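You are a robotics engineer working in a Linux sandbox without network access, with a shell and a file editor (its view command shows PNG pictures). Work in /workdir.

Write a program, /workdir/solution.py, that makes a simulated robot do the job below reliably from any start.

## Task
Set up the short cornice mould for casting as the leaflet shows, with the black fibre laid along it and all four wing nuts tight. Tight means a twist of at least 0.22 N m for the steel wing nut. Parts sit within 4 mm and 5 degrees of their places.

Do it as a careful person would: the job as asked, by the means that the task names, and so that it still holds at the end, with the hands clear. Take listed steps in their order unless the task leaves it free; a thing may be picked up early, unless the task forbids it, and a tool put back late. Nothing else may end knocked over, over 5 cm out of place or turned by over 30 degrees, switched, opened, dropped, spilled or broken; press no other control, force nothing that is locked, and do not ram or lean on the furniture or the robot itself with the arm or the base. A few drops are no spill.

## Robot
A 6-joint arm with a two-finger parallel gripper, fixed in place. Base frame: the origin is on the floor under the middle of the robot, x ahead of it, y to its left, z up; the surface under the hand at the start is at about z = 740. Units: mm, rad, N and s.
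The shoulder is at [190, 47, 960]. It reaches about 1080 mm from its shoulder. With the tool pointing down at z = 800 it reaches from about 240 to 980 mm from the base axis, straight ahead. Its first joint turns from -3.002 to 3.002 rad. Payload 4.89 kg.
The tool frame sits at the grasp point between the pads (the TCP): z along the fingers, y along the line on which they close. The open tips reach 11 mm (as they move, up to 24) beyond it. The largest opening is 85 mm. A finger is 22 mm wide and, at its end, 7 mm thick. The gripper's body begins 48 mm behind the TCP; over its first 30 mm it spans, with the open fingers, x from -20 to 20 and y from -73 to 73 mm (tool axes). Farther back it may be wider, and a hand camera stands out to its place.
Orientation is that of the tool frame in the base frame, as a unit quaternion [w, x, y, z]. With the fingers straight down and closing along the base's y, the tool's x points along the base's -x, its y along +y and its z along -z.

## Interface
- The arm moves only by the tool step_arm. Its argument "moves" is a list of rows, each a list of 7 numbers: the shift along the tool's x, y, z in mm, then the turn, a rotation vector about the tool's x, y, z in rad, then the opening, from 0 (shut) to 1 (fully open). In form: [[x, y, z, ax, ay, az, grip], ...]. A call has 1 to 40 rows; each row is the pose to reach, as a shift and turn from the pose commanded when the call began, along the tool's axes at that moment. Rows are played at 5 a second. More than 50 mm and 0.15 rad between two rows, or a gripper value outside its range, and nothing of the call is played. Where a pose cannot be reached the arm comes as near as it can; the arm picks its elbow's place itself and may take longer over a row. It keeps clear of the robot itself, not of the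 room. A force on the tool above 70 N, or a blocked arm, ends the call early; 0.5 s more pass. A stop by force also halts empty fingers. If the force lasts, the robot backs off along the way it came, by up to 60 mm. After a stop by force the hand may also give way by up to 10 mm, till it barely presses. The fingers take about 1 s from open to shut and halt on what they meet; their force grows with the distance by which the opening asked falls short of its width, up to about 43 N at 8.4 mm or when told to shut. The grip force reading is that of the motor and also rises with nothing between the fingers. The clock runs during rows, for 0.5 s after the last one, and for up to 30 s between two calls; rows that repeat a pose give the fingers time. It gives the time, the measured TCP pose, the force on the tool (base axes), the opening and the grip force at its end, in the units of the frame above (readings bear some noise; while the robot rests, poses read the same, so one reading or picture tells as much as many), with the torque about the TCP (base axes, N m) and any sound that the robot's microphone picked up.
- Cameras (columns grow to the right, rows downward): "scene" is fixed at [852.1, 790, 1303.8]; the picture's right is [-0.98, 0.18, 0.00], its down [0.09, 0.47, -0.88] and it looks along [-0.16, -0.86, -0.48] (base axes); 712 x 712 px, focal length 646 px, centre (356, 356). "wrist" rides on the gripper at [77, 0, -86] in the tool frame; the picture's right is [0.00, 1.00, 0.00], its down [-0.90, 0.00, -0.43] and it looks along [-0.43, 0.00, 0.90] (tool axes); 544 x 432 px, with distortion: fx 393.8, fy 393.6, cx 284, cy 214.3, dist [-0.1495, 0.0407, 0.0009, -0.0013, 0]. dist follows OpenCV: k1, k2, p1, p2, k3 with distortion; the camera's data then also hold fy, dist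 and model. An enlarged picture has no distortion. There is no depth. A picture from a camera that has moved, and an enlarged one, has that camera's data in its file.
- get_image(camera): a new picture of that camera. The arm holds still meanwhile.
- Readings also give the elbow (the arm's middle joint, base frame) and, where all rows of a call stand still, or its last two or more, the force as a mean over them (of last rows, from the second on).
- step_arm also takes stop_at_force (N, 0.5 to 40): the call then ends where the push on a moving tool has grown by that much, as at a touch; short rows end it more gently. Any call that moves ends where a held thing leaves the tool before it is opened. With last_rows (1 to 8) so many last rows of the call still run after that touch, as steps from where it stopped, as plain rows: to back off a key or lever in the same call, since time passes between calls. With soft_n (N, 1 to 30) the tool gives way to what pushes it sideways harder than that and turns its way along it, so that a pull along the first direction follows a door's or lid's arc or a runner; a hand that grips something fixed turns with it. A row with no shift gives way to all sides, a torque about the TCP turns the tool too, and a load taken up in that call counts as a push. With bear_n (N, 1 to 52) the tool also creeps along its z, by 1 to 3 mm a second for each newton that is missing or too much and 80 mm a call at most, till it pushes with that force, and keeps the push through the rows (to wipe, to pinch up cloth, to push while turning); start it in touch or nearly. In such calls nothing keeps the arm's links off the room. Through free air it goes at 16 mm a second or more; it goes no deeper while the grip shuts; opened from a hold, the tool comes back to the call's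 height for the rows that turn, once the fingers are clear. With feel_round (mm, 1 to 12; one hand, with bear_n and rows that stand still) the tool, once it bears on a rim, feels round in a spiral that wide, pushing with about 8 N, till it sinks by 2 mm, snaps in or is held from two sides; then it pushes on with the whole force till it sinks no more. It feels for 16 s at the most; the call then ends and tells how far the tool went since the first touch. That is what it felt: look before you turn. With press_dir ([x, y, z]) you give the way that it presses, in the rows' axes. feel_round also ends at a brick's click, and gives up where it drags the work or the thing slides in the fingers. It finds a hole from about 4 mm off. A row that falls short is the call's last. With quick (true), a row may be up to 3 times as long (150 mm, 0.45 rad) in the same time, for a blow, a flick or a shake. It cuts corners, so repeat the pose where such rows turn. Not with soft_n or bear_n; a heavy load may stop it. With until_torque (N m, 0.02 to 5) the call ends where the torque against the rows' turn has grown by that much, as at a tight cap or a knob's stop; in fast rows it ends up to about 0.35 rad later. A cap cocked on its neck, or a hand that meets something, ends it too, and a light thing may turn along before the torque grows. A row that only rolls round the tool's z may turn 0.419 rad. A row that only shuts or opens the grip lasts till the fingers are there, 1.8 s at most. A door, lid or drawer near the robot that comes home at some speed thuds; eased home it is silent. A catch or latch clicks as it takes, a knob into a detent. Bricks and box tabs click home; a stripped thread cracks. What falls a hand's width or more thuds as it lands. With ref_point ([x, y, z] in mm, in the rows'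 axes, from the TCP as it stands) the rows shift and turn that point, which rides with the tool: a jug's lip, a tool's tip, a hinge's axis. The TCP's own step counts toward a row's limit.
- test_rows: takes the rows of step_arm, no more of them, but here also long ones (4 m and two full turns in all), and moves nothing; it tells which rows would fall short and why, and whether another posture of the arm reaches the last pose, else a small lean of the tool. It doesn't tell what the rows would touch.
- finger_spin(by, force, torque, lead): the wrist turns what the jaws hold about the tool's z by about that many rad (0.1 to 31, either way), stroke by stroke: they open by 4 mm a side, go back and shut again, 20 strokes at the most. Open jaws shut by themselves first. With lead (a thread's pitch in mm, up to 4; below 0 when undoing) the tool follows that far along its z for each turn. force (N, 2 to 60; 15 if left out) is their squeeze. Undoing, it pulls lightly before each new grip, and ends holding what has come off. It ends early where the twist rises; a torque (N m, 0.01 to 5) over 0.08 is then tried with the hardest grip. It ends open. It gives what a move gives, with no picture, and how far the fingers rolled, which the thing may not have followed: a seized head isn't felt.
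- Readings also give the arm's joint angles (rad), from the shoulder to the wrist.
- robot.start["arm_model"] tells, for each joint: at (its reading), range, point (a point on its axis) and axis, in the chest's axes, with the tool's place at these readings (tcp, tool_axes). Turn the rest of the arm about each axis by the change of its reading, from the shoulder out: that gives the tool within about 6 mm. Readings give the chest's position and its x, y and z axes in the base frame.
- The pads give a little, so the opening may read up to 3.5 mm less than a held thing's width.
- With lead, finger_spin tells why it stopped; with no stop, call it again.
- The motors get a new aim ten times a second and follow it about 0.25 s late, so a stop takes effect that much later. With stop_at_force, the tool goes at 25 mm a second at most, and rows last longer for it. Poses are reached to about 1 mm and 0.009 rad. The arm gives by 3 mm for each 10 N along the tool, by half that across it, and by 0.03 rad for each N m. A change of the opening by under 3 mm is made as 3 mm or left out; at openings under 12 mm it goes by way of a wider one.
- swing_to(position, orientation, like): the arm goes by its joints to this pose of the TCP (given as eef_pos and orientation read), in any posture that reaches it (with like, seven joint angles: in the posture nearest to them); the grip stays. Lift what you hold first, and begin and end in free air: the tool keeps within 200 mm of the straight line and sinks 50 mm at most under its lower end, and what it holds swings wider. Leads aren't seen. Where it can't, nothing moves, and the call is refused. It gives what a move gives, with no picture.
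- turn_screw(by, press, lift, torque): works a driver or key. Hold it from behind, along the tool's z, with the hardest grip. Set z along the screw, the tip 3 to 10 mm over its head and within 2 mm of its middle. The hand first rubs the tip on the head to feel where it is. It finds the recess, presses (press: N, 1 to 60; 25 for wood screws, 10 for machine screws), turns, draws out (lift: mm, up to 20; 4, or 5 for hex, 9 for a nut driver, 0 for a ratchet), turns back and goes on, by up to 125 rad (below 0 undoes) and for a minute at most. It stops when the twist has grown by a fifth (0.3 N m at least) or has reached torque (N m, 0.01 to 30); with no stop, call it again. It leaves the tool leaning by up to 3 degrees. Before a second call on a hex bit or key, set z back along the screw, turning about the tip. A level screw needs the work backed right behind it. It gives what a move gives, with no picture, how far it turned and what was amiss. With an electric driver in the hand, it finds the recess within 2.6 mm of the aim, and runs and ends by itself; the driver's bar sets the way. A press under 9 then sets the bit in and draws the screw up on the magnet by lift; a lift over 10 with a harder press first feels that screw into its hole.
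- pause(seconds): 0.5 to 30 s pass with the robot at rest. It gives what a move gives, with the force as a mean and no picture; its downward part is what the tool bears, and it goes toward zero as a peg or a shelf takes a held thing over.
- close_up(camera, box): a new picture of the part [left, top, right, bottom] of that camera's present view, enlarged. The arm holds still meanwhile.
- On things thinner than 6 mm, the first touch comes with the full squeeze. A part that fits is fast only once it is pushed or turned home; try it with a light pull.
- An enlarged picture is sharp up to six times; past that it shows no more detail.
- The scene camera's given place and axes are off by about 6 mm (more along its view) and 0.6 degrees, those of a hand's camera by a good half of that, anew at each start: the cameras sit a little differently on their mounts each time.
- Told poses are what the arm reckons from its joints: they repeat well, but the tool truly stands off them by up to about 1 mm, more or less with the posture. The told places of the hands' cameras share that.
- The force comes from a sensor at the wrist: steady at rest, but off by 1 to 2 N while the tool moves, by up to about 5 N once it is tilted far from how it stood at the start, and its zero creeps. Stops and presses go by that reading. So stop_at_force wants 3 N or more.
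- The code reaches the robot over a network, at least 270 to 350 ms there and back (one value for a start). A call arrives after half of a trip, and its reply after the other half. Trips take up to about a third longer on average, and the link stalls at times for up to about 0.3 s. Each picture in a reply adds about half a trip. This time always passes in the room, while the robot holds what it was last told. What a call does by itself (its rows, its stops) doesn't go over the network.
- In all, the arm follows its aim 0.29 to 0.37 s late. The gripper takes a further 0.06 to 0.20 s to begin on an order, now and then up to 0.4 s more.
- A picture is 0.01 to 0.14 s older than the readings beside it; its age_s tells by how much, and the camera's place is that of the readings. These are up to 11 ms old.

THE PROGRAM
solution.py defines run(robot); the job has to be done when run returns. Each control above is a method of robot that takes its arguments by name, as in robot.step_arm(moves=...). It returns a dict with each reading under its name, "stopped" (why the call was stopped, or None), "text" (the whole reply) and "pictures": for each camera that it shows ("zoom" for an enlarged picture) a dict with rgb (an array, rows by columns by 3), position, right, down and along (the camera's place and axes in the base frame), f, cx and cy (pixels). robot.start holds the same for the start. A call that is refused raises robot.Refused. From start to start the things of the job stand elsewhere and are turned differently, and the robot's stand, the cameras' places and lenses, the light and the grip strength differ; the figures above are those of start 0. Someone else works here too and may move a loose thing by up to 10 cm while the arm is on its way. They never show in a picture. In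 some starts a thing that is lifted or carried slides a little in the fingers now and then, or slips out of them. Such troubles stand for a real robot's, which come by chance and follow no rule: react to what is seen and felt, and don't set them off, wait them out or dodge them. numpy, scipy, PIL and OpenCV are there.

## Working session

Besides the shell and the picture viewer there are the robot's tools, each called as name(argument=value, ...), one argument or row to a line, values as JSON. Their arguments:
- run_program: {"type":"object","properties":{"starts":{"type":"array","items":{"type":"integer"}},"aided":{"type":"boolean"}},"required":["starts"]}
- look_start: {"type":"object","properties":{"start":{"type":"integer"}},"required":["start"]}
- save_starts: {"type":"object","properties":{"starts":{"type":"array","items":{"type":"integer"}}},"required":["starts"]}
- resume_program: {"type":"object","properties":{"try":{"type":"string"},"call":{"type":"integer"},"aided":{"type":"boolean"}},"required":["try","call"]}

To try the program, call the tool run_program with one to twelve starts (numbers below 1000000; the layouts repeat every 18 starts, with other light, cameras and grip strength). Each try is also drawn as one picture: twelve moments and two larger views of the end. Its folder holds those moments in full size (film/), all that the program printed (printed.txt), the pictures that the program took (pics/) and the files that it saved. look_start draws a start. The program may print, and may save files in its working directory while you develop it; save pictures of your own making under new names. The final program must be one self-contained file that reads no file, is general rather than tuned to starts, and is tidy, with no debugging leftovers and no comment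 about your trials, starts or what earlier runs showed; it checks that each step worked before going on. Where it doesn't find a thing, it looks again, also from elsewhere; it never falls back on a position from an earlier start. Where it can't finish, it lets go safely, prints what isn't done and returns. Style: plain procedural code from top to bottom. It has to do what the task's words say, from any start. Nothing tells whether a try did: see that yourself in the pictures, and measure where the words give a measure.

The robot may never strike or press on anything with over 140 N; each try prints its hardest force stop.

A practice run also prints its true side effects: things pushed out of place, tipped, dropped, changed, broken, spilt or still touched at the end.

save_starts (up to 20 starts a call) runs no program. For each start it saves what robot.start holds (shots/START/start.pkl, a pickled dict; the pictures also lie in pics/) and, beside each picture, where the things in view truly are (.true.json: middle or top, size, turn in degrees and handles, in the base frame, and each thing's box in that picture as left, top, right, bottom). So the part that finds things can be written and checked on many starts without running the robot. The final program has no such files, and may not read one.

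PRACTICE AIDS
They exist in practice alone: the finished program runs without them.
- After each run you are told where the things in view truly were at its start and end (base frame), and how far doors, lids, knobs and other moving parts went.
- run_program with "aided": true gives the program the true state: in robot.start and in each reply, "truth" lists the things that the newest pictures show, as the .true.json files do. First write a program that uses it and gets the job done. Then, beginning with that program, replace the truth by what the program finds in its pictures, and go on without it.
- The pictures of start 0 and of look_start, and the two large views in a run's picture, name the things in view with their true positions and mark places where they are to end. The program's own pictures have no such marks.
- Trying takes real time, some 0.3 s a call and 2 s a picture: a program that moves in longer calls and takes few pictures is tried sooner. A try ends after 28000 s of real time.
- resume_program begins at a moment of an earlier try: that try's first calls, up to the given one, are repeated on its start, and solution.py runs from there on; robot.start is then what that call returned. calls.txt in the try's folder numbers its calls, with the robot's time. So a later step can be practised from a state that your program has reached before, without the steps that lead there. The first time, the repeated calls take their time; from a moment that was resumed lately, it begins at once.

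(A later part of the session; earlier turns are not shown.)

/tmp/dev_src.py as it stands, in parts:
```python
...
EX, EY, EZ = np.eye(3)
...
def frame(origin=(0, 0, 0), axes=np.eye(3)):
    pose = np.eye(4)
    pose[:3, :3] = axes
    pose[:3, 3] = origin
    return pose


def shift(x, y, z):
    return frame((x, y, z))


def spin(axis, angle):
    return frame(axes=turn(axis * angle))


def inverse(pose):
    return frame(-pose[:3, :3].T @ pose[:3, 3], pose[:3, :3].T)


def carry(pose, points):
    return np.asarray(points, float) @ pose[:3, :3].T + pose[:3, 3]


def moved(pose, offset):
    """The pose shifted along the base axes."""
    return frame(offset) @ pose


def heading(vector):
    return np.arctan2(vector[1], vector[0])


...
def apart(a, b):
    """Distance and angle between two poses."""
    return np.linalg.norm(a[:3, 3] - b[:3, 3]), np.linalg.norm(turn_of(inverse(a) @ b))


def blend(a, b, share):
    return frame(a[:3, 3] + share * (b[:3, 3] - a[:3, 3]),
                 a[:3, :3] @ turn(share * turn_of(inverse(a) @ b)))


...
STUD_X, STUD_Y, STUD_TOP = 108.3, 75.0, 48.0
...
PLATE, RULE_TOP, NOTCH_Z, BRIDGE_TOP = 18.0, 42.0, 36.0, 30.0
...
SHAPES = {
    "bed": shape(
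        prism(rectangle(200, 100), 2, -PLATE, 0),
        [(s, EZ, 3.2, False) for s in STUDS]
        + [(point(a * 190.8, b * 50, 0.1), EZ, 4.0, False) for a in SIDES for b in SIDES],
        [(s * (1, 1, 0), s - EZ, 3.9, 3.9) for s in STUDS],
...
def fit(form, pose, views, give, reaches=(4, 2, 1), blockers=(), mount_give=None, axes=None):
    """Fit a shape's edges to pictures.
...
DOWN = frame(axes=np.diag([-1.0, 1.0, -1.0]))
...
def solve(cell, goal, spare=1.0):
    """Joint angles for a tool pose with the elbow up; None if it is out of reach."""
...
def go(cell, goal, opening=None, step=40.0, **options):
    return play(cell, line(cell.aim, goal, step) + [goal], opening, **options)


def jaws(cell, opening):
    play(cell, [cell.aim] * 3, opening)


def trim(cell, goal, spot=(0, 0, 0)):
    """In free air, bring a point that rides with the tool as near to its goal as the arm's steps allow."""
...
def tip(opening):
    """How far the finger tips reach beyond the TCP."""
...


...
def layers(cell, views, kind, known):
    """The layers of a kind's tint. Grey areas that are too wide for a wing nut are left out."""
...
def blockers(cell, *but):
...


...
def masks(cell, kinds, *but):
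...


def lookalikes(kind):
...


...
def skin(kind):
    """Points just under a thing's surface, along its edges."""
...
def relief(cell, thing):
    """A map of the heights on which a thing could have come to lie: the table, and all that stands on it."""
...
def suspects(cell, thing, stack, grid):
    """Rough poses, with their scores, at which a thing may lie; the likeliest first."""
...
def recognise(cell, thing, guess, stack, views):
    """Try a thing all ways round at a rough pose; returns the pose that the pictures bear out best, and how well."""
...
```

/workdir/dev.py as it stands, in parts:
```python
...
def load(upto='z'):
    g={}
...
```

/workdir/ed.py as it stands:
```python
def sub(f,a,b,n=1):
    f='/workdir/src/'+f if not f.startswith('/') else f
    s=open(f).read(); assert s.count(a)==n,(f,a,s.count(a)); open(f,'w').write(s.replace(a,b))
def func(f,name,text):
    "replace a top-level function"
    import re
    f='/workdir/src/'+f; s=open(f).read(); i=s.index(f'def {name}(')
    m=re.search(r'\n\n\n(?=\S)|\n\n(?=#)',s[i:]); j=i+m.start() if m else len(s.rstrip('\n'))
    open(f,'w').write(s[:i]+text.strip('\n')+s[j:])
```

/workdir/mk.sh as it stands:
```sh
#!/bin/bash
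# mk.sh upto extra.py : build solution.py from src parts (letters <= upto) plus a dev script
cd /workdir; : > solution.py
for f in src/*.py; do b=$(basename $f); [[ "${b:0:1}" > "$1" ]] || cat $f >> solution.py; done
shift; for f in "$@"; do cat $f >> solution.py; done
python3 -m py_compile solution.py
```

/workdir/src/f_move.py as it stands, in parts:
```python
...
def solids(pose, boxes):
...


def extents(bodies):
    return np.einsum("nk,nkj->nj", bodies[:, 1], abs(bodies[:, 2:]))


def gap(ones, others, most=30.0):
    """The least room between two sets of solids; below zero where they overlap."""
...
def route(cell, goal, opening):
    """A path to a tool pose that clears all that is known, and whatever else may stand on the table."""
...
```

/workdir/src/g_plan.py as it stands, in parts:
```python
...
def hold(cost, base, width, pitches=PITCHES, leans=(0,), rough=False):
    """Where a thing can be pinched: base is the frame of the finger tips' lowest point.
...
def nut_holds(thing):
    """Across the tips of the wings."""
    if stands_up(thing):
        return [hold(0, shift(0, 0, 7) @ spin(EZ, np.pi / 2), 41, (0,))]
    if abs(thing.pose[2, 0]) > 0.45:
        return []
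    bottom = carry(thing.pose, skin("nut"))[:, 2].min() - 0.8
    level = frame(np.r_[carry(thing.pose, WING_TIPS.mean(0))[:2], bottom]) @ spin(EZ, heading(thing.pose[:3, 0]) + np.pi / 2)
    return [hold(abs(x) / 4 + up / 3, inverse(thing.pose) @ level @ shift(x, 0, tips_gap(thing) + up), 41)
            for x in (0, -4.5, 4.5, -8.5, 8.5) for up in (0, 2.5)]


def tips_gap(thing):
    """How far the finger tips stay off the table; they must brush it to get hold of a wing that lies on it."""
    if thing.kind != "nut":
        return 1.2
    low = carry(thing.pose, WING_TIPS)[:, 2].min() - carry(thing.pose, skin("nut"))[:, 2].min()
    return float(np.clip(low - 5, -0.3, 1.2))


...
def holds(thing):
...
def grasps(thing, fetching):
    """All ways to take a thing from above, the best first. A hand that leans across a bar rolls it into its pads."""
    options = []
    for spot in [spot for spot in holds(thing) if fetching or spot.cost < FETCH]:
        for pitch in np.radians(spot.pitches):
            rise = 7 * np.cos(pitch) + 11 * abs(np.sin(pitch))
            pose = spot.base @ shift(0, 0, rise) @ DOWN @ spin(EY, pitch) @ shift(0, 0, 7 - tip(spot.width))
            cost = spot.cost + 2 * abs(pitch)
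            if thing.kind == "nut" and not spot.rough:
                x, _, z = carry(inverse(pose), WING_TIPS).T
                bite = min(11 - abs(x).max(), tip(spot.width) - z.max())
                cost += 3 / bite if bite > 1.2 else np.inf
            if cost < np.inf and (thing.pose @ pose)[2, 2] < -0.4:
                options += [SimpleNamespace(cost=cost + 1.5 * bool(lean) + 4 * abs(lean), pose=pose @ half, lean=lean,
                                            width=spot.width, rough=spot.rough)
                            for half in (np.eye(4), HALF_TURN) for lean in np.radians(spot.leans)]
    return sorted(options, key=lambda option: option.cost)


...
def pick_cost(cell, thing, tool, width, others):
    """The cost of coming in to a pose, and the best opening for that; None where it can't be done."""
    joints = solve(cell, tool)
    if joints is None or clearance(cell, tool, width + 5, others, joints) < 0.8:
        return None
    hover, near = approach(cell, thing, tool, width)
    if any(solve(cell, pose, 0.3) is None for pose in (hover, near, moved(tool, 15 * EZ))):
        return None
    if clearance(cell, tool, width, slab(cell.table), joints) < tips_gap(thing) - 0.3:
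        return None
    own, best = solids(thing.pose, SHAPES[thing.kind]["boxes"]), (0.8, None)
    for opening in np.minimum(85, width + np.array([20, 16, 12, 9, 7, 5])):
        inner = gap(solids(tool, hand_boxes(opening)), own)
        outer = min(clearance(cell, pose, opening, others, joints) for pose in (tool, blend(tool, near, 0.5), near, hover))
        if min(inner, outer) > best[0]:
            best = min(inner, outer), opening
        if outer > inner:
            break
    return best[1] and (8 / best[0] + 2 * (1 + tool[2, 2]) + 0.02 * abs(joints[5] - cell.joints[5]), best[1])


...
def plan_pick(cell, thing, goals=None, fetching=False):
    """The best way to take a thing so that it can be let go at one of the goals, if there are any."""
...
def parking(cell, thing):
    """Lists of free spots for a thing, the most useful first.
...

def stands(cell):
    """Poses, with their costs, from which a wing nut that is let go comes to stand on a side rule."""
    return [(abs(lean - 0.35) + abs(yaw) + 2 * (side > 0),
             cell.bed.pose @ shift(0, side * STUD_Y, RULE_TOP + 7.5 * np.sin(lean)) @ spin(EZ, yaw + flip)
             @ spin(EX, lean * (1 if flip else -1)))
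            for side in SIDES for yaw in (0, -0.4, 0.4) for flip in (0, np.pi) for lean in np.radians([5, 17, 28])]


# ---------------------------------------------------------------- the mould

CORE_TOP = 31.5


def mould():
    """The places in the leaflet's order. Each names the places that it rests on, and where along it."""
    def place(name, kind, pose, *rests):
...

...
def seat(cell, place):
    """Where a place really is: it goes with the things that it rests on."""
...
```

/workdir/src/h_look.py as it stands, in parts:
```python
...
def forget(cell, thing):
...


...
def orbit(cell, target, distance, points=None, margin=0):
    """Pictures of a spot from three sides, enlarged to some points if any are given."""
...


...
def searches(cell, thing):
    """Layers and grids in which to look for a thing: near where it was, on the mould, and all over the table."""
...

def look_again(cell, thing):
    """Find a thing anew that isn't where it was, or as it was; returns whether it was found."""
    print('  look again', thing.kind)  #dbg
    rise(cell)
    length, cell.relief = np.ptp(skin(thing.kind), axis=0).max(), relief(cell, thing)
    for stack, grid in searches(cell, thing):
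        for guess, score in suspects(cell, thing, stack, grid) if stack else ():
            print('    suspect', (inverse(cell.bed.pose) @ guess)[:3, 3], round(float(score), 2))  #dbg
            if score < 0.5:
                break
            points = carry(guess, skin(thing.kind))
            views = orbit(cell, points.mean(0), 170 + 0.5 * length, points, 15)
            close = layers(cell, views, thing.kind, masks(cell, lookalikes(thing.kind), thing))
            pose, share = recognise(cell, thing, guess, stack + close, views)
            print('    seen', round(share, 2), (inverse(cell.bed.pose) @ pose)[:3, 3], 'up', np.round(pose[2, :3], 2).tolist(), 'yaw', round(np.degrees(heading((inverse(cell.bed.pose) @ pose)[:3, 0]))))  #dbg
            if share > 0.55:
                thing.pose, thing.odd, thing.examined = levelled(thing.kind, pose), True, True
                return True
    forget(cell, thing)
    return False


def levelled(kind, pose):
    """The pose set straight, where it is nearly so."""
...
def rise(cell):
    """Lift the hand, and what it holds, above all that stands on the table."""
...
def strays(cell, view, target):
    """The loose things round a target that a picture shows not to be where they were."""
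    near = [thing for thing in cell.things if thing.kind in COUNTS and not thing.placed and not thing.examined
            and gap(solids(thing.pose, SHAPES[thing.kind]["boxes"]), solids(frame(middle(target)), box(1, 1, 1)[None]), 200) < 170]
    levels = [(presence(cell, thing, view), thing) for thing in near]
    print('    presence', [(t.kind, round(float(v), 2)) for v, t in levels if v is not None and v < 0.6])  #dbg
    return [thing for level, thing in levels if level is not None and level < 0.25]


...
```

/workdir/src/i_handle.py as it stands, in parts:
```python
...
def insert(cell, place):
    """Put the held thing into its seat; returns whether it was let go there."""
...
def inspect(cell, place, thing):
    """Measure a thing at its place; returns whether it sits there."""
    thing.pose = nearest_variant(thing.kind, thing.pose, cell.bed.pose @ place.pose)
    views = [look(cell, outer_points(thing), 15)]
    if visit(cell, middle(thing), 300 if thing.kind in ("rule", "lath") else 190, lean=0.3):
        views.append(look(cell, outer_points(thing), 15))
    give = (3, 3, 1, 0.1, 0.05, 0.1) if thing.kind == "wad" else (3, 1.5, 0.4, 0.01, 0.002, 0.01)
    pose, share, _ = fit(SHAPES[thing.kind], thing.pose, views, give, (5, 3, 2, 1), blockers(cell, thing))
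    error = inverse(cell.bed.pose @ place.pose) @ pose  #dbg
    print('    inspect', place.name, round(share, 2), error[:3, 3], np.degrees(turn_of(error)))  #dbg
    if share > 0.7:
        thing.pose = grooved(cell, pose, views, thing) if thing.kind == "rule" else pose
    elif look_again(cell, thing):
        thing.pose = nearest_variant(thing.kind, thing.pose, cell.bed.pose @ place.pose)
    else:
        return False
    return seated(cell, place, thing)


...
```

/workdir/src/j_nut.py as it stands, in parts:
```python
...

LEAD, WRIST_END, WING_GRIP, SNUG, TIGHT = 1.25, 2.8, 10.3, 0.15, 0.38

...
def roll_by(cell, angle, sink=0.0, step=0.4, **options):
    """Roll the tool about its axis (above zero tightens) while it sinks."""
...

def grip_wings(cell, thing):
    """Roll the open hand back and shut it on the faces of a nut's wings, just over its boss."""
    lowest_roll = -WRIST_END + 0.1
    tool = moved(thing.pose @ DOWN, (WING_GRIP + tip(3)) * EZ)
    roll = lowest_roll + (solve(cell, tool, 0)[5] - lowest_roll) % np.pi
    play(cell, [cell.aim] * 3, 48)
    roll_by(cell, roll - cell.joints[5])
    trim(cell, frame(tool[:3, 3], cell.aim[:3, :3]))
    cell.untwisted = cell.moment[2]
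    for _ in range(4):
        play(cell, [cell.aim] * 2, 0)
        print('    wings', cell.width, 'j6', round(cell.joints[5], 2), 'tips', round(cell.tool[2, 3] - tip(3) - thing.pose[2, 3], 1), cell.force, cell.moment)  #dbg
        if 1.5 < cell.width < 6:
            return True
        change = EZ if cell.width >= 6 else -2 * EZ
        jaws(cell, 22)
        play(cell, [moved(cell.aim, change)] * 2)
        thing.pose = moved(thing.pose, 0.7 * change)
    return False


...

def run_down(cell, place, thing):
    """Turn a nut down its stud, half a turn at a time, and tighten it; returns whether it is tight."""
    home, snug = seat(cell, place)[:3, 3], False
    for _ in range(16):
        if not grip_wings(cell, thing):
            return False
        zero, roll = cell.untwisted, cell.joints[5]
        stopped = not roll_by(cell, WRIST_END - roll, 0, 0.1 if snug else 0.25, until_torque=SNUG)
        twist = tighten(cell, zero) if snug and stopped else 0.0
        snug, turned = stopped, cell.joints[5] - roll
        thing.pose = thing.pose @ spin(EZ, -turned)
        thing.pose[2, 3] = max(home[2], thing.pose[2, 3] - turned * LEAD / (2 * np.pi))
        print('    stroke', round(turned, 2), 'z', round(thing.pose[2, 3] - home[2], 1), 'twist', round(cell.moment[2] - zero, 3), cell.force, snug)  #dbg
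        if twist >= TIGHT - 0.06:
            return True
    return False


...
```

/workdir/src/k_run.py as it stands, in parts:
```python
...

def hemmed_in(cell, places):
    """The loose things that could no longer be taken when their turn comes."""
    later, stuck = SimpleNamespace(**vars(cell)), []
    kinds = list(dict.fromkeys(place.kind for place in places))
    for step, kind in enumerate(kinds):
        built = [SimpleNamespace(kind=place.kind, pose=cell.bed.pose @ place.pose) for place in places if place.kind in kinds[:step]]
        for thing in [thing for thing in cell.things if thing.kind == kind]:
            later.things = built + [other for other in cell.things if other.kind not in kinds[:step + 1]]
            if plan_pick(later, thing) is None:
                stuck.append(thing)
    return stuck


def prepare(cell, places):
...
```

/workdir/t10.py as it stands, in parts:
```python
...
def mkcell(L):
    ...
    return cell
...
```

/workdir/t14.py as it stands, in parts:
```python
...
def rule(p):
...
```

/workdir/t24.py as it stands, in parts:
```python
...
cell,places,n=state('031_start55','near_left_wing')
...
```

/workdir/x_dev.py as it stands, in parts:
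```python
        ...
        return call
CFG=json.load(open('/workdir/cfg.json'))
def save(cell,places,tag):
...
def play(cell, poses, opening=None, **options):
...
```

```bash
cd /workdir && cp -r src src_031 && cat > /tmp/e1.py <<'EOF'
import sys; sys.path.insert(0,'/workdir')
from ed import *
# 1 look_again
func('h_look.py','look_again','''
def sightings(cell, thing):
    """Poses at which a thing seems to lie, each looked at closely, with the share of its outline that was found."""
    length, cell.relief = np.ptp(skin(thing.kind), axis=0).max(), relief(cell, thing)
    for stack, grid in searches(cell, thing):
        for guess, score in suspects(cell, thing, stack, grid) if stack else ():
            print('    suspect', (inverse(cell.bed.pose) @ guess)[:3, 3], round(float(score), 2))  #dbg
            if score < 0.33:
                break
            points = carry(guess, skin(thing.kind))
            views = orbit(cell, points.mean(0), 170 + 0.5 * length, points, 15)
            close = layers(cell, views, thing.kind, masks(cell, lookalikes(thing.kind), thing))
            yield recognise(cell, thing, guess, stack + close, views)


def look_again(cell, thing):
    """Find a thing anew that isn't where it was, or as it was; returns whether it was found."""
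    print('  look again', thing.kind)  #dbg
    rise(cell)
    best, sure = 0.0, 0.62 if thing.kind == "wad" else 0.75
    for pose, share in sightings(cell, thing):
        print('    seen', round(share, 2), (inverse(cell.bed.pose) @ pose)[:3, 3], 'up', np.round(pose[2, :3], 2).tolist(), 'yaw', round(np.degrees(heading((inverse(cell.bed.pose) @ pose)[:3, 0]))))  #dbg
        if share > best:
            best, found = share, pose
        if best > sure:
            break
    if best < 0.8 * sure:
        forget(cell, thing)
        return False
    thing.pose, thing.odd, thing.examined = levelled(thing.kind, found), True, True
    return True
''')
# 2 hub grip
sub('j_nut.py','LEAD, WRIST_END, WING_GRIP, SNUG, TIGHT = 1.25, 2.8, 10.3, 0.15, 0.38','LEAD, WRIST_END, HUB, HUB_GRIP, SNUG, TIGHT = 1.25, 2.8, 14.0, 3.5, 0.15, 0.42')
func('j_nut.py','grip_wings','''
def grip_hub(cell, thing):
    """Roll the open hand back and shut it on a nut's hub, with the wings between the pads; returns whether it holds."""
    lowest_roll = -WRIST_END + 0.1
    tool = moved(thing.pose @ DOWN, (HUB_GRIP + tip(HUB)) * EZ)
    roll = lowest_roll + (solve(cell, tool, 0)[5] - lowest_roll) % np.pi
    jaws(cell, 48)
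    roll_by(cell, roll - cell.joints[5])
    trim(cell, frame(tool[:3, 3], cell.aim[:3, :3]))
    cell.untwisted = cell.moment[2]
    play(cell, [cell.aim] * 2, 0)
    print('    hub', cell.width, 'j6', round(cell.joints[5], 2), 'tips', round(cell.tool[2, 3] - tip(HUB) - thing.pose[2, 3], 1), cell.force, cell.moment)  #dbg
    return abs(cell.width - HUB) < 4
''')
func('j_nut.py','tighten','''
def tighten(cell):
    """Turn on in small steps till the twist is reached or the grip gives; returns the greatest twist."""
    twist = most = cell.moment[2] - cell.untwisted
    while most - 0.1 < twist < TIGHT and cell.joints[5] < WRIST_END + 0.1 and abs(cell.width - HUB) < 4:
        play(cell, [cell.aim @ spin(EZ, np.clip(0.7 * (TIGHT - twist), 0.05, 0.12))] * 2)
        twist = cell.moment[2] - cell.untwisted
        most = max(most, twist)
        print('      tighten', round(twist, 3), round(cell.joints[5], 2), cell.width)  #dbg
    return most
''')
func('j_nut.py','run_down','''
def run_down(cell, place, thing):
    """Turn a nut down its stud, half a turn at a time, and tighten it; returns whether it is tight."""
    home = seat(cell, place)[:3, 3]
    for _ in range(16):
        if not grip_hub(cell, thing):
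            return False
        roll = cell.joints[5]
        twist = 0.0 if roll_by(cell, WRIST_END - roll, 0, 0.2, until_torque=SNUG) else tighten(cell)
        turned = cell.joints[5] - roll
        thing.pose = thing.pose @ spin(EZ, -turned)
        thing.pose[2, 3] = max(home[2], thing.pose[2, 3] - turned * LEAD / (2 * np.pi))
        print('    stroke', round(turned, 2), 'z', round(thing.pose[2, 3] - home[2], 1), 'twist', round(twist, 3), round(cell.moment[2] - cell.untwisted, 3), cell.force)  #dbg
        if twist >= TIGHT - 0.06:
            return True
    return False
''')
sub('j_nut.py','        play(cell, [cell.aim] * 3, 48)\n        go(cell, moved(cell.aim, 35','        jaws(cell, 48)\n        go(cell, moved(cell.aim, 35')
# 3 aim drift
func('f_move.py','travel','''
def reckon(cell):
    """After stops the commanded pose is known only roughly. In free air the tool shows where it is."""
    distance, angle = apart(cell.aim, cell.tool)
    if distance > 2.5 or angle > 0.015: print('    drift', round(distance, 1), round(1000 * angle))  #dbg
    cell.aim = blend(cell.aim, cell.tool, 1 - 1 / max(distance, angle / 0.007, 1.33))


def travel(cell, goal, opening=None):
    """Go to a pose through free air; returns whether nothing stopped the arm."""
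    if solve(cell, goal, 0) is None:
        return False
    reckon(cell)
    arrived = play(cell, route(cell, goal, cell.opening if opening is None else opening) + [goal] * 2, opening)
    reckon(cell)
    return arrived
''')
# 4 nut bite, stands
sub('g_plan.py','hold(abs(x) / 4 + up / 3,','hold(abs(x) / 10 + up / 3,')
sub('g_plan.py','cost += 3 / bite','cost += 10 / bite')
func('g_plan.py','stands','''
def stands(cell):
    """Poses, with their costs, from which a wing nut that is let go comes to stand on a side rule.

    With the wings across the rule, the fingers can reach down on both sides of it.
    """
    spots = [(0, yaw, abs(yaw)) for yaw in (0, -0.4, 0.4)] + [
        (x, side * np.pi / 2, 1.5) for side in SIDES for x in (0, 141 * side)]
    return [(cost + abs(lean - 0.35) + 2 * (side > 0),
             cell.bed.pose @ shift(x, side * STUD_Y, RULE_TOP + 7.5 * np.sin(lean)) @ spin(EZ, yaw + flip)
             @ spin(EX, lean * (1 if flip else -1)))
            for side in SIDES for x, yaw, cost in spots for flip in (0, np.pi) for lean in np.radians([5, 17, 28])]
''')
# 5 clear
func('k_run.py','hemmed_in','''
def hemmed_in(cell, places):
    """The loose things that lie where an earlier part is to go, or could no longer be taken when their turn comes."""
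    later, stuck = SimpleNamespace(**vars(cell)), []
    kinds = list(dict.fromkeys(place.kind for place in places))
    for step, kind in enumerate(kinds):
        built = [SimpleNamespace(kind=place.kind, pose=cell.bed.pose @ place.pose) for place in places if place.kind in kinds[:step]]
        for thing in [thing for thing in cell.things if thing.kind == kind]:
            later.things = built + [other for other in cell.things if other.kind not in kinds[:step + 1]]
            if any(gap(bulk(thing), bulk(part)) < 2 for part in built) or plan_pick(later, thing) is None:
                stuck.append(thing)
    return stuck
''')
sub('f_move.py','def extents(bodies):','def bulk(thing):\n    return solids(thing.pose, SHAPES[thing.kind]["boxes"])\n\n\ndef extents(bodies):')
sub('g_plan.py','own, best = solids(thing.pose, SHAPES[thing.kind]["boxes"]), (0.8, None)','own, best = bulk(thing), (0.8, None)')
sub('h_look.py','gap(solids(thing.pose, SHAPES[thing.kind]["boxes"]), solids(frame(middle','gap(bulk(thing), solids(frame(middle')
sub('i_handle.py','''    error = inverse(cell.bed.pose @ place.pose) @ pose  #dbg
''','''    if share < 0.85 and thing.kind != "wad":
        raised, better, _ = fit(SHAPES[thing.kind], moved(thing.pose, 5 * EZ), views, (3, 2, 6, 0.03, 0.05, 0.01),
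                                (9, 5, 3, 2, 1), blockers(cell, thing))
        print('    raised', round(share, 2), round(better, 2), (inverse(cell.bed.pose @ place.pose) @ raised)[:3, 3])  #dbg
        if better > share + 0.08:
            pose, share = raised, better
    error = inverse(cell.bed.pose @ place.pose) @ pose  #dbg
''')
EOF
python3 /tmp/e1.py && echo '{}' > cfg.json && ./mk.sh z x_dev.py && python3 t24.py 2>&1 | head -30; cat t13.py t10.py
```

```text
90 | c2.8 t0 b11.0/6.2 | c2.8 t0 b11.0/6.2 | c2.8 t0 b11.0/6.2 | c2.8 t0 b11.0/6.2 | c2.8 t0 b11.0/6.2 | c2.8 t0 b11.0/6.2 | c2.8 t0 b11.0/6.2 | c3.2 t0 b11.0/6.2
    [(40, 4), (50, 6), (60, 6), (70, 10), (80, 16), (90, 20), (100, 16), (110, 10), (120, 6), (130, 6), (140, 4)] 1.2
120 | c7.8 t10 b5.6/2.3 | c7.8 t10 b5.6/2.3 | c7.8 t10 b5.6/2.3 | c9.3 t20 b4.3/1.8 | c7.8 t10 b5.6/2.3 | c7.8 t10 b5.6/2.3 | c7.8 t10 b5.6/2.3 | c7.8 t10 b5.6/2.3
    [(20, 2), (30, 2), (40, 2), (50, 6), (60, 10), (70, 6), (80, 2), (90, 2), (100, 2)] -0.3
140 | c8.2 t30 b3.2/2.6 | c8.2 t30 b3.2/2.6 | c8.3 t30 b3.2/2.6 | - | c8.3 t30 b3.2/2.6 | c8.3 t30 b3.2/2.6 | c8.5 t30 b3.2/2.6 | c15.6 t30 b3.2/2.6
    [(0, 2), (10, 2), (20, 2), (30, 8), (40, 20), (50, 8), (60, 2), (70, 2), (80, 2)] -0.3
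180 | - | - | - | - | - | - | - | -
    [(0, 20), (10, 20), (20, 4), (30, 4), (40, 4), (50, 8)] -0.3
6.5 [ 0.   20.49  7.03] [-0. -1. -0.] 9.761735806958018e-14 (np.float64(1.090979189209986), np.int64(61)) 0.09157718902997658 True
6.5 [ 0.   20.49  7.03] [-0. -1. -0.] 9.761735806958018e-14 (np.float64(1.1239133681395246), np.int64(61)) 0.09157718902997658 True
6.6 [ 0.   19.2   4.94] [-0.   -0.98  0.17] 7.251578871881141e-14 (np.float64(0.9435669472394399), np.int64(61)) 0.09157718903003342 True
6.6 [ 0.   19.2   4.94] [-0.   -0.98  0.17] 7.251578871881141e-14 (np.float64(0.9766567421041932), np.int64(61)) 0.09157718903003342 True
8.0 [ 0.   21.01  9.28] [-0.   -0.98 -0.17] 1.3423998561157956e-13 (np.float64(1.2906068886390207), np.int64(61)) 0.091577189030005 True
8.0 [ 0.   21.01  9.28] [-0.   -0.98 -0.17] 1.3423998561157956e-13 (np.float64(1.3242090819955126), np.int64(61)) 0.091577189030005 True
from dev import *
from v1 import picfile
g=load('k'); globals().update({k:v for k,v in g.items() if not k.startswith('__')})
np.set_printoptions(suppress=True, precision=2, linewidth=250)
def state(run,tag):
    return pickle.load(open(sorted(glob.glob(f'runs/{run}/state_*{tag}*.pkl'))[-1],'rb'))
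def getview(run,call,cell):
    f=picfile(run,call); j=json.load(open(f.replace('.png','.json'))); j['rgb']=cv2.imread(f)[:,:,::-1]
    v=as_view(j,camera_frame(j)@cell.correction); v['tool']=camera_frame(j)@inverse(cell.mount); return v
if __name__=='__main__':
    ims=[]
    for run,calls,tag in (('028_start2',(155,),'left_fibre'),('026_start2',(556,558,580,582),'left_fibre')):
        cell,places,n=state(run,tag)
        for c in calls:
            v=getview(run,c,cell)
            for sx in (-1,1):
              for sy in (-1,1):
                gr=chart(cell.bed.pose@shift(sx*158,sy*68,42),(14,14),0.1); u,d=project(v,gr.points)
                if not in_picture(v,u).all(): continue
                im=np.clip(sample(v['rgb'],u)*1.7,0,255).astype(np.uint8)
                for y in (60,65,67,):
                    r=int(140+(sy*y-sy*68)*10); im[r,::6]=(0,255,255)
                for x in (151,165):
                    r=int(140+(sx*x-sx*158)*10); im[::6,r]=(0,255,255)
                ims.append(im)
    sheet(ims,'/tmp/v.png',4)
from dev import *
g=load(); globals().update(g)
np.set_printoptions(suppress=True,precision=1,linewidth=200)
def mkcell(L):
    D=pickle.load(open(f'data/{L}.pkl','rb'))
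    st=dict(D['start'],pictures={'wrist':D['lens']})
    cell=connect(SimpleNamespace(start=st))
    cell.things=[SimpleNamespace(kind=k,pose=p,fixed=False,misses=[],placed=False,odd=False,examined=False) for k,p in pickle.load(open(f'data/things{L}.pkl','rb'))]
    cell.bed=cell.things[0]; cell.table=cell.bed.pose[2,3]-18
    return cell
if __name__=='__main__':
  for L in [int(a) for a in sys.argv[1:]] or range(18):
    cell=mkcell(L); t0=time.time(); out=[]
    for pl in mould():
        goals=stands(cell) if pl.kind=='nut' else variants(pl.kind,seat(cell,pl))
        C=[t for t in cell.things if t.kind==pl.kind and not t.fixed]
        P=[p for p in (plan_pick(cell,t,goals) for t in C) if p]; tag=''
        if not P: P=[p for p in (plan_pick(cell,t,next(parking(cell,t)),True) for t in C) if p]; tag='FETCH '
        if P:
            p=min(P,key=lambda p:p.cost); t=p.thing
            tool=closing_pose(cell,t,p.grasp); tilt=np.degrees(np.arccos(min(1,-tool[2,2])))
            if tag:
                t1=time.time(); S=next(parking(cell,t)); b=best_goal(cell,t.kind,p.grasp.pose,p.grasp.width,S,surroundings(cell,t,floor=-3)); tag+=f'{len(S)} {b and (inverse(cell.bed.pose)@b[1])[:2,3]} '
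            if tag or tilt>25 or p.opening-p.grasp.width<9 or p.cost>4.5 or p.grasp.lean: out.append(f"{tag}{pl.kind}:c{p.cost:.1f} t{tilt:.0f} l{np.degrees(p.grasp.lean):.0f} w{p.grasp.width:.0f}+{p.opening-p.grasp.width:.0f} x{p.grasp.pose[0,3]:.0f}")
        else:
            t=C[0]; out.append(f"**{pl.kind} NONE at {(inverse(cell.bed.pose)@t.pose)[:2,3]} r={np.linalg.norm(t.pose[:2,3]-[60,0]):.0f}**")
        t.fixed=True; t.pose=seat(cell,pl); pl.thing=t
    print(L,f'{time.time()-t0:.0f}s',' | '.join(out),flush=True)
```

```bash
cd /workdir && cat > /tmp/e2.py <<'EOF'
import sys; sys.path.insert(0,'/workdir')
from ed import *
sub('g_plan.py','np.clip(low - 5, -0.3, 1.2)','np.clip(low - 5, -1.0, 1.2)')
EOF
python3 /tmp/e2.py; cat dev.py | head -30; cat > t25.py <<'EOF'
from t10 import *
g=load('k'); globals().update({k:v for k,v in g.items() if not k.startswith('__')})
for L in [int(a) for a in sys.argv[1:]] or range(18):
    cell=mkcell(L); S=hemmed_in(cell,mould())
    print(L,[(t.kind,(inverse(cell.bed.pose)@t.pose)[:3,3].round().tolist(),bool(next(filter(None,(plan_pick(cell,t,gl,True) for gl in parking(cell,t))),None))) for t in S],flush=True)
EOF
nproc; (python3 t10.py 0 1 2 3 4 5 6 7 8 > /tmp/a.txt &  python3 t10.py 9 10 11 12 13 14 15 16 17 > /tmp/b.txt & python3 t25.py > /tmp/c.txt; wait); cat /tmp/a.txt /tmp/b.txt | cut -c1-420; cat /tmp/c.txt
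```

```text
import glob,pickle,os,sys,json,time
import numpy as np,cv2
from sheet import sheet
def load(upto='z'):
    g={}
    src=''.join(open(f).read() for f in sorted(glob.glob('/workdir/src/*.py')) if os.path.basename(f)[0]<=upto)
    open('/tmp/dev_src.py','w').write(src)
    exec(compile(src,'/tmp/dev_src.py','exec'),g); return g
def draw(g,view,items,gain=1.3):
    im=np.clip(view['rgb']*gain,0,255).astype(np.uint8).copy()
    for form,pose in items:
        if isinstance(form,str): form=g['SHAPES'][form]
        eye=g['carry'](g['inverse'](pose),view['eye'][:3,3])
        if not len(form['edges']) and not form['rings']:
            form=g['shape']([e for b in form['boxes'] for e in g['prism']([(b[0,0],b[0,1]),(b[1,0],b[0,1]),(b[1,0],b[1,1]),(b[0,0],b[1,1])],2,b[0,2],b[1,2])])
        P,_=g['outline'](form,eye,np.clip(8*np.linalg.norm(eye)/view['f'],0.7,6))
        u,d=g['project'](view,g['carry'](pose,P))
        for x,y in u[(d>20)&g['in_picture'](view,u)]: cv2.circle(im,(int(x*16),int(y*16)),12,(0,255,255),-1,cv2.LINE_AA,4)
    return im
def data(g,L):
    D=pickle.load(open(f'/workdir/data/{L}.pkl','rb'))
    for k in ('first','cal','survey','leaf'):
        for v in D[k]: v['soft']=cv2.GaussianBlur(v['rgb'].astype(np.float32),(0,0),0.8)
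    D['scene']['soft']=cv2.GaussianBlur(D['scene']['rgb'].astype(np.float32),(0,0),0.8)
    return D
def truth(L): return json.load(open(f'/workdir/shots/{L}/pics/000_scene.true.json'))['things']
KIND={'green side rule':'rule','red end stop':'stop','pine lath':'lath','blue bridge':'bridge','fibre wad':'wad','brass pin':'pin','steel wing nut':'nut'}
def true_poses(g,things):
    out=[]
    for t in things:
2
0 16s FETCH 60 [-319.5 -209.9] wad:c19.2 t40 l0 w57+20 x-2
1 15s nut:c5.5 t10 l0 w41+12 x-0 | nut:c6.0 t0 l0 w41+12 x-0 | nut:c7.0 t40 l0 w41+20 x0 | FETCH 60 [530.1 -52.9] nut:c12.9 t10 l0 w14+20 x3 | FETCH 60 [-359.6 -130.4] wad:c13.9 t10 l0 w71+12 x-1 | bridge:c4.7 t0 l0 w18+20 x-75 | pin:c5.5 t50 l0 w14+9 x-3
2 11s nut:c5.8 t30 l0 w41+20 x-0 | bridge:c2.8 t40 l0 w18+20 x-11 | bridge:c4.3 t22 l8 w18+16 x6
3 7s nut:c8.9 t20 l0 w41+5 x0
4 10s nut:c6.5 t10 l0 w41+20 x0 | FETCH 60 [-399.6 -170.4] wad:c13.8 t30 l0 w71+14 x-1
5 8s FETCH 60 [ 529.8 -133.8] nut:c12.9 t10 l0 w14+20 x-3 | FETCH 60 [ 529.9 -131.8] nut:c13.8 t30 l0 w14+20 x9 | stop:c5.2 t17 l-17 w12+16 x0 | FETCH 60 [-400.4 -170.4] wad:c12.8 t10 l0 w71+14 x-1
6 6s 
7 8s nut:c9.3 t0 l0 w41+20 x-0 | bridge:c5.5 t30 l-28 w18+20 x-3
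8 21s FETCH 60 [ 440.5 -170.1] wad:c13.8 t30 l0 w71+14 x-1 | FETCH 60 [ 440.5 -170.1] wad:c14.4 t40 l0 w71+14 x-1
9 25s wad:c2.4 t30 l0 w40+20 x-1 | bridge:c4.7 t0 l0 w18+20 x75
10 15s 
11 9s nut:c4.7 t20 l0 w41+20 x-0 | FETCH 60 [-400.4 -130.4] wad:c13.3 t20 l0 w71+14 x-1
12 16s nut:c4.6 t0 l0 w41+20 x-0 | nut:c6.9 t0 l0 w41+5 x-0 | bridge:c8.6 t8 l-8 w18+12 x-45
13 11s lath:c3.9 t0 l0 w14+5 x0 | bridge:c3.5 t13 l-8 w18+20 x-3 | bridge:c5.9 t10 l0 w18+20 x72
14 11s nut:c5.0 t0 l0 w41+20 x-0
15 7s nut:c6.1 t0 l0 w41+20 x-0
16 7s nut:c6.5 t0 l0 w41+7 x0
17 8s nut:c5.3 t0 l0 w41+5 x-0 | nut:c6.2 t0 l0 w41+12 x0 | FETCH 60 [ 117.7 -199.7] nut:c5.2 t30 l0 w41+20 x-0
0 [('wad', [-382.0, 150.0, -18.0], True)]
1 [('nut', [357.0, 170.0, -11.0], True), ('wad', [-358.0, 59.0, -18.0], True)]
2 []
3 []
4 [('wad', [-428.0, 141.0, -18.0], True)]
5 [('nut', [494.0, 63.0, -11.0], True), ('nut', [346.0, 174.0, -11.0], True), ('wad', [-397.0, 17.0, -18.0], True)]
6 []
7 []
8 [('wad', [-481.0, 101.0, -18.0], True), ('wad', [-371.0, 167.0, -18.0], True)]
9 []
10 []
11 [('wad', [-431.0, 94.0, -18.0], True)]
12 []
13 [('bridge', [-191.0, 63.0, -16.0], True)]
14 []
15 []
16 []
17 []
```

```bash
cd /workdir && echo '{}' > cfg.json && ./mk.sh z x_dev.py
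```

```text
(no output)
```

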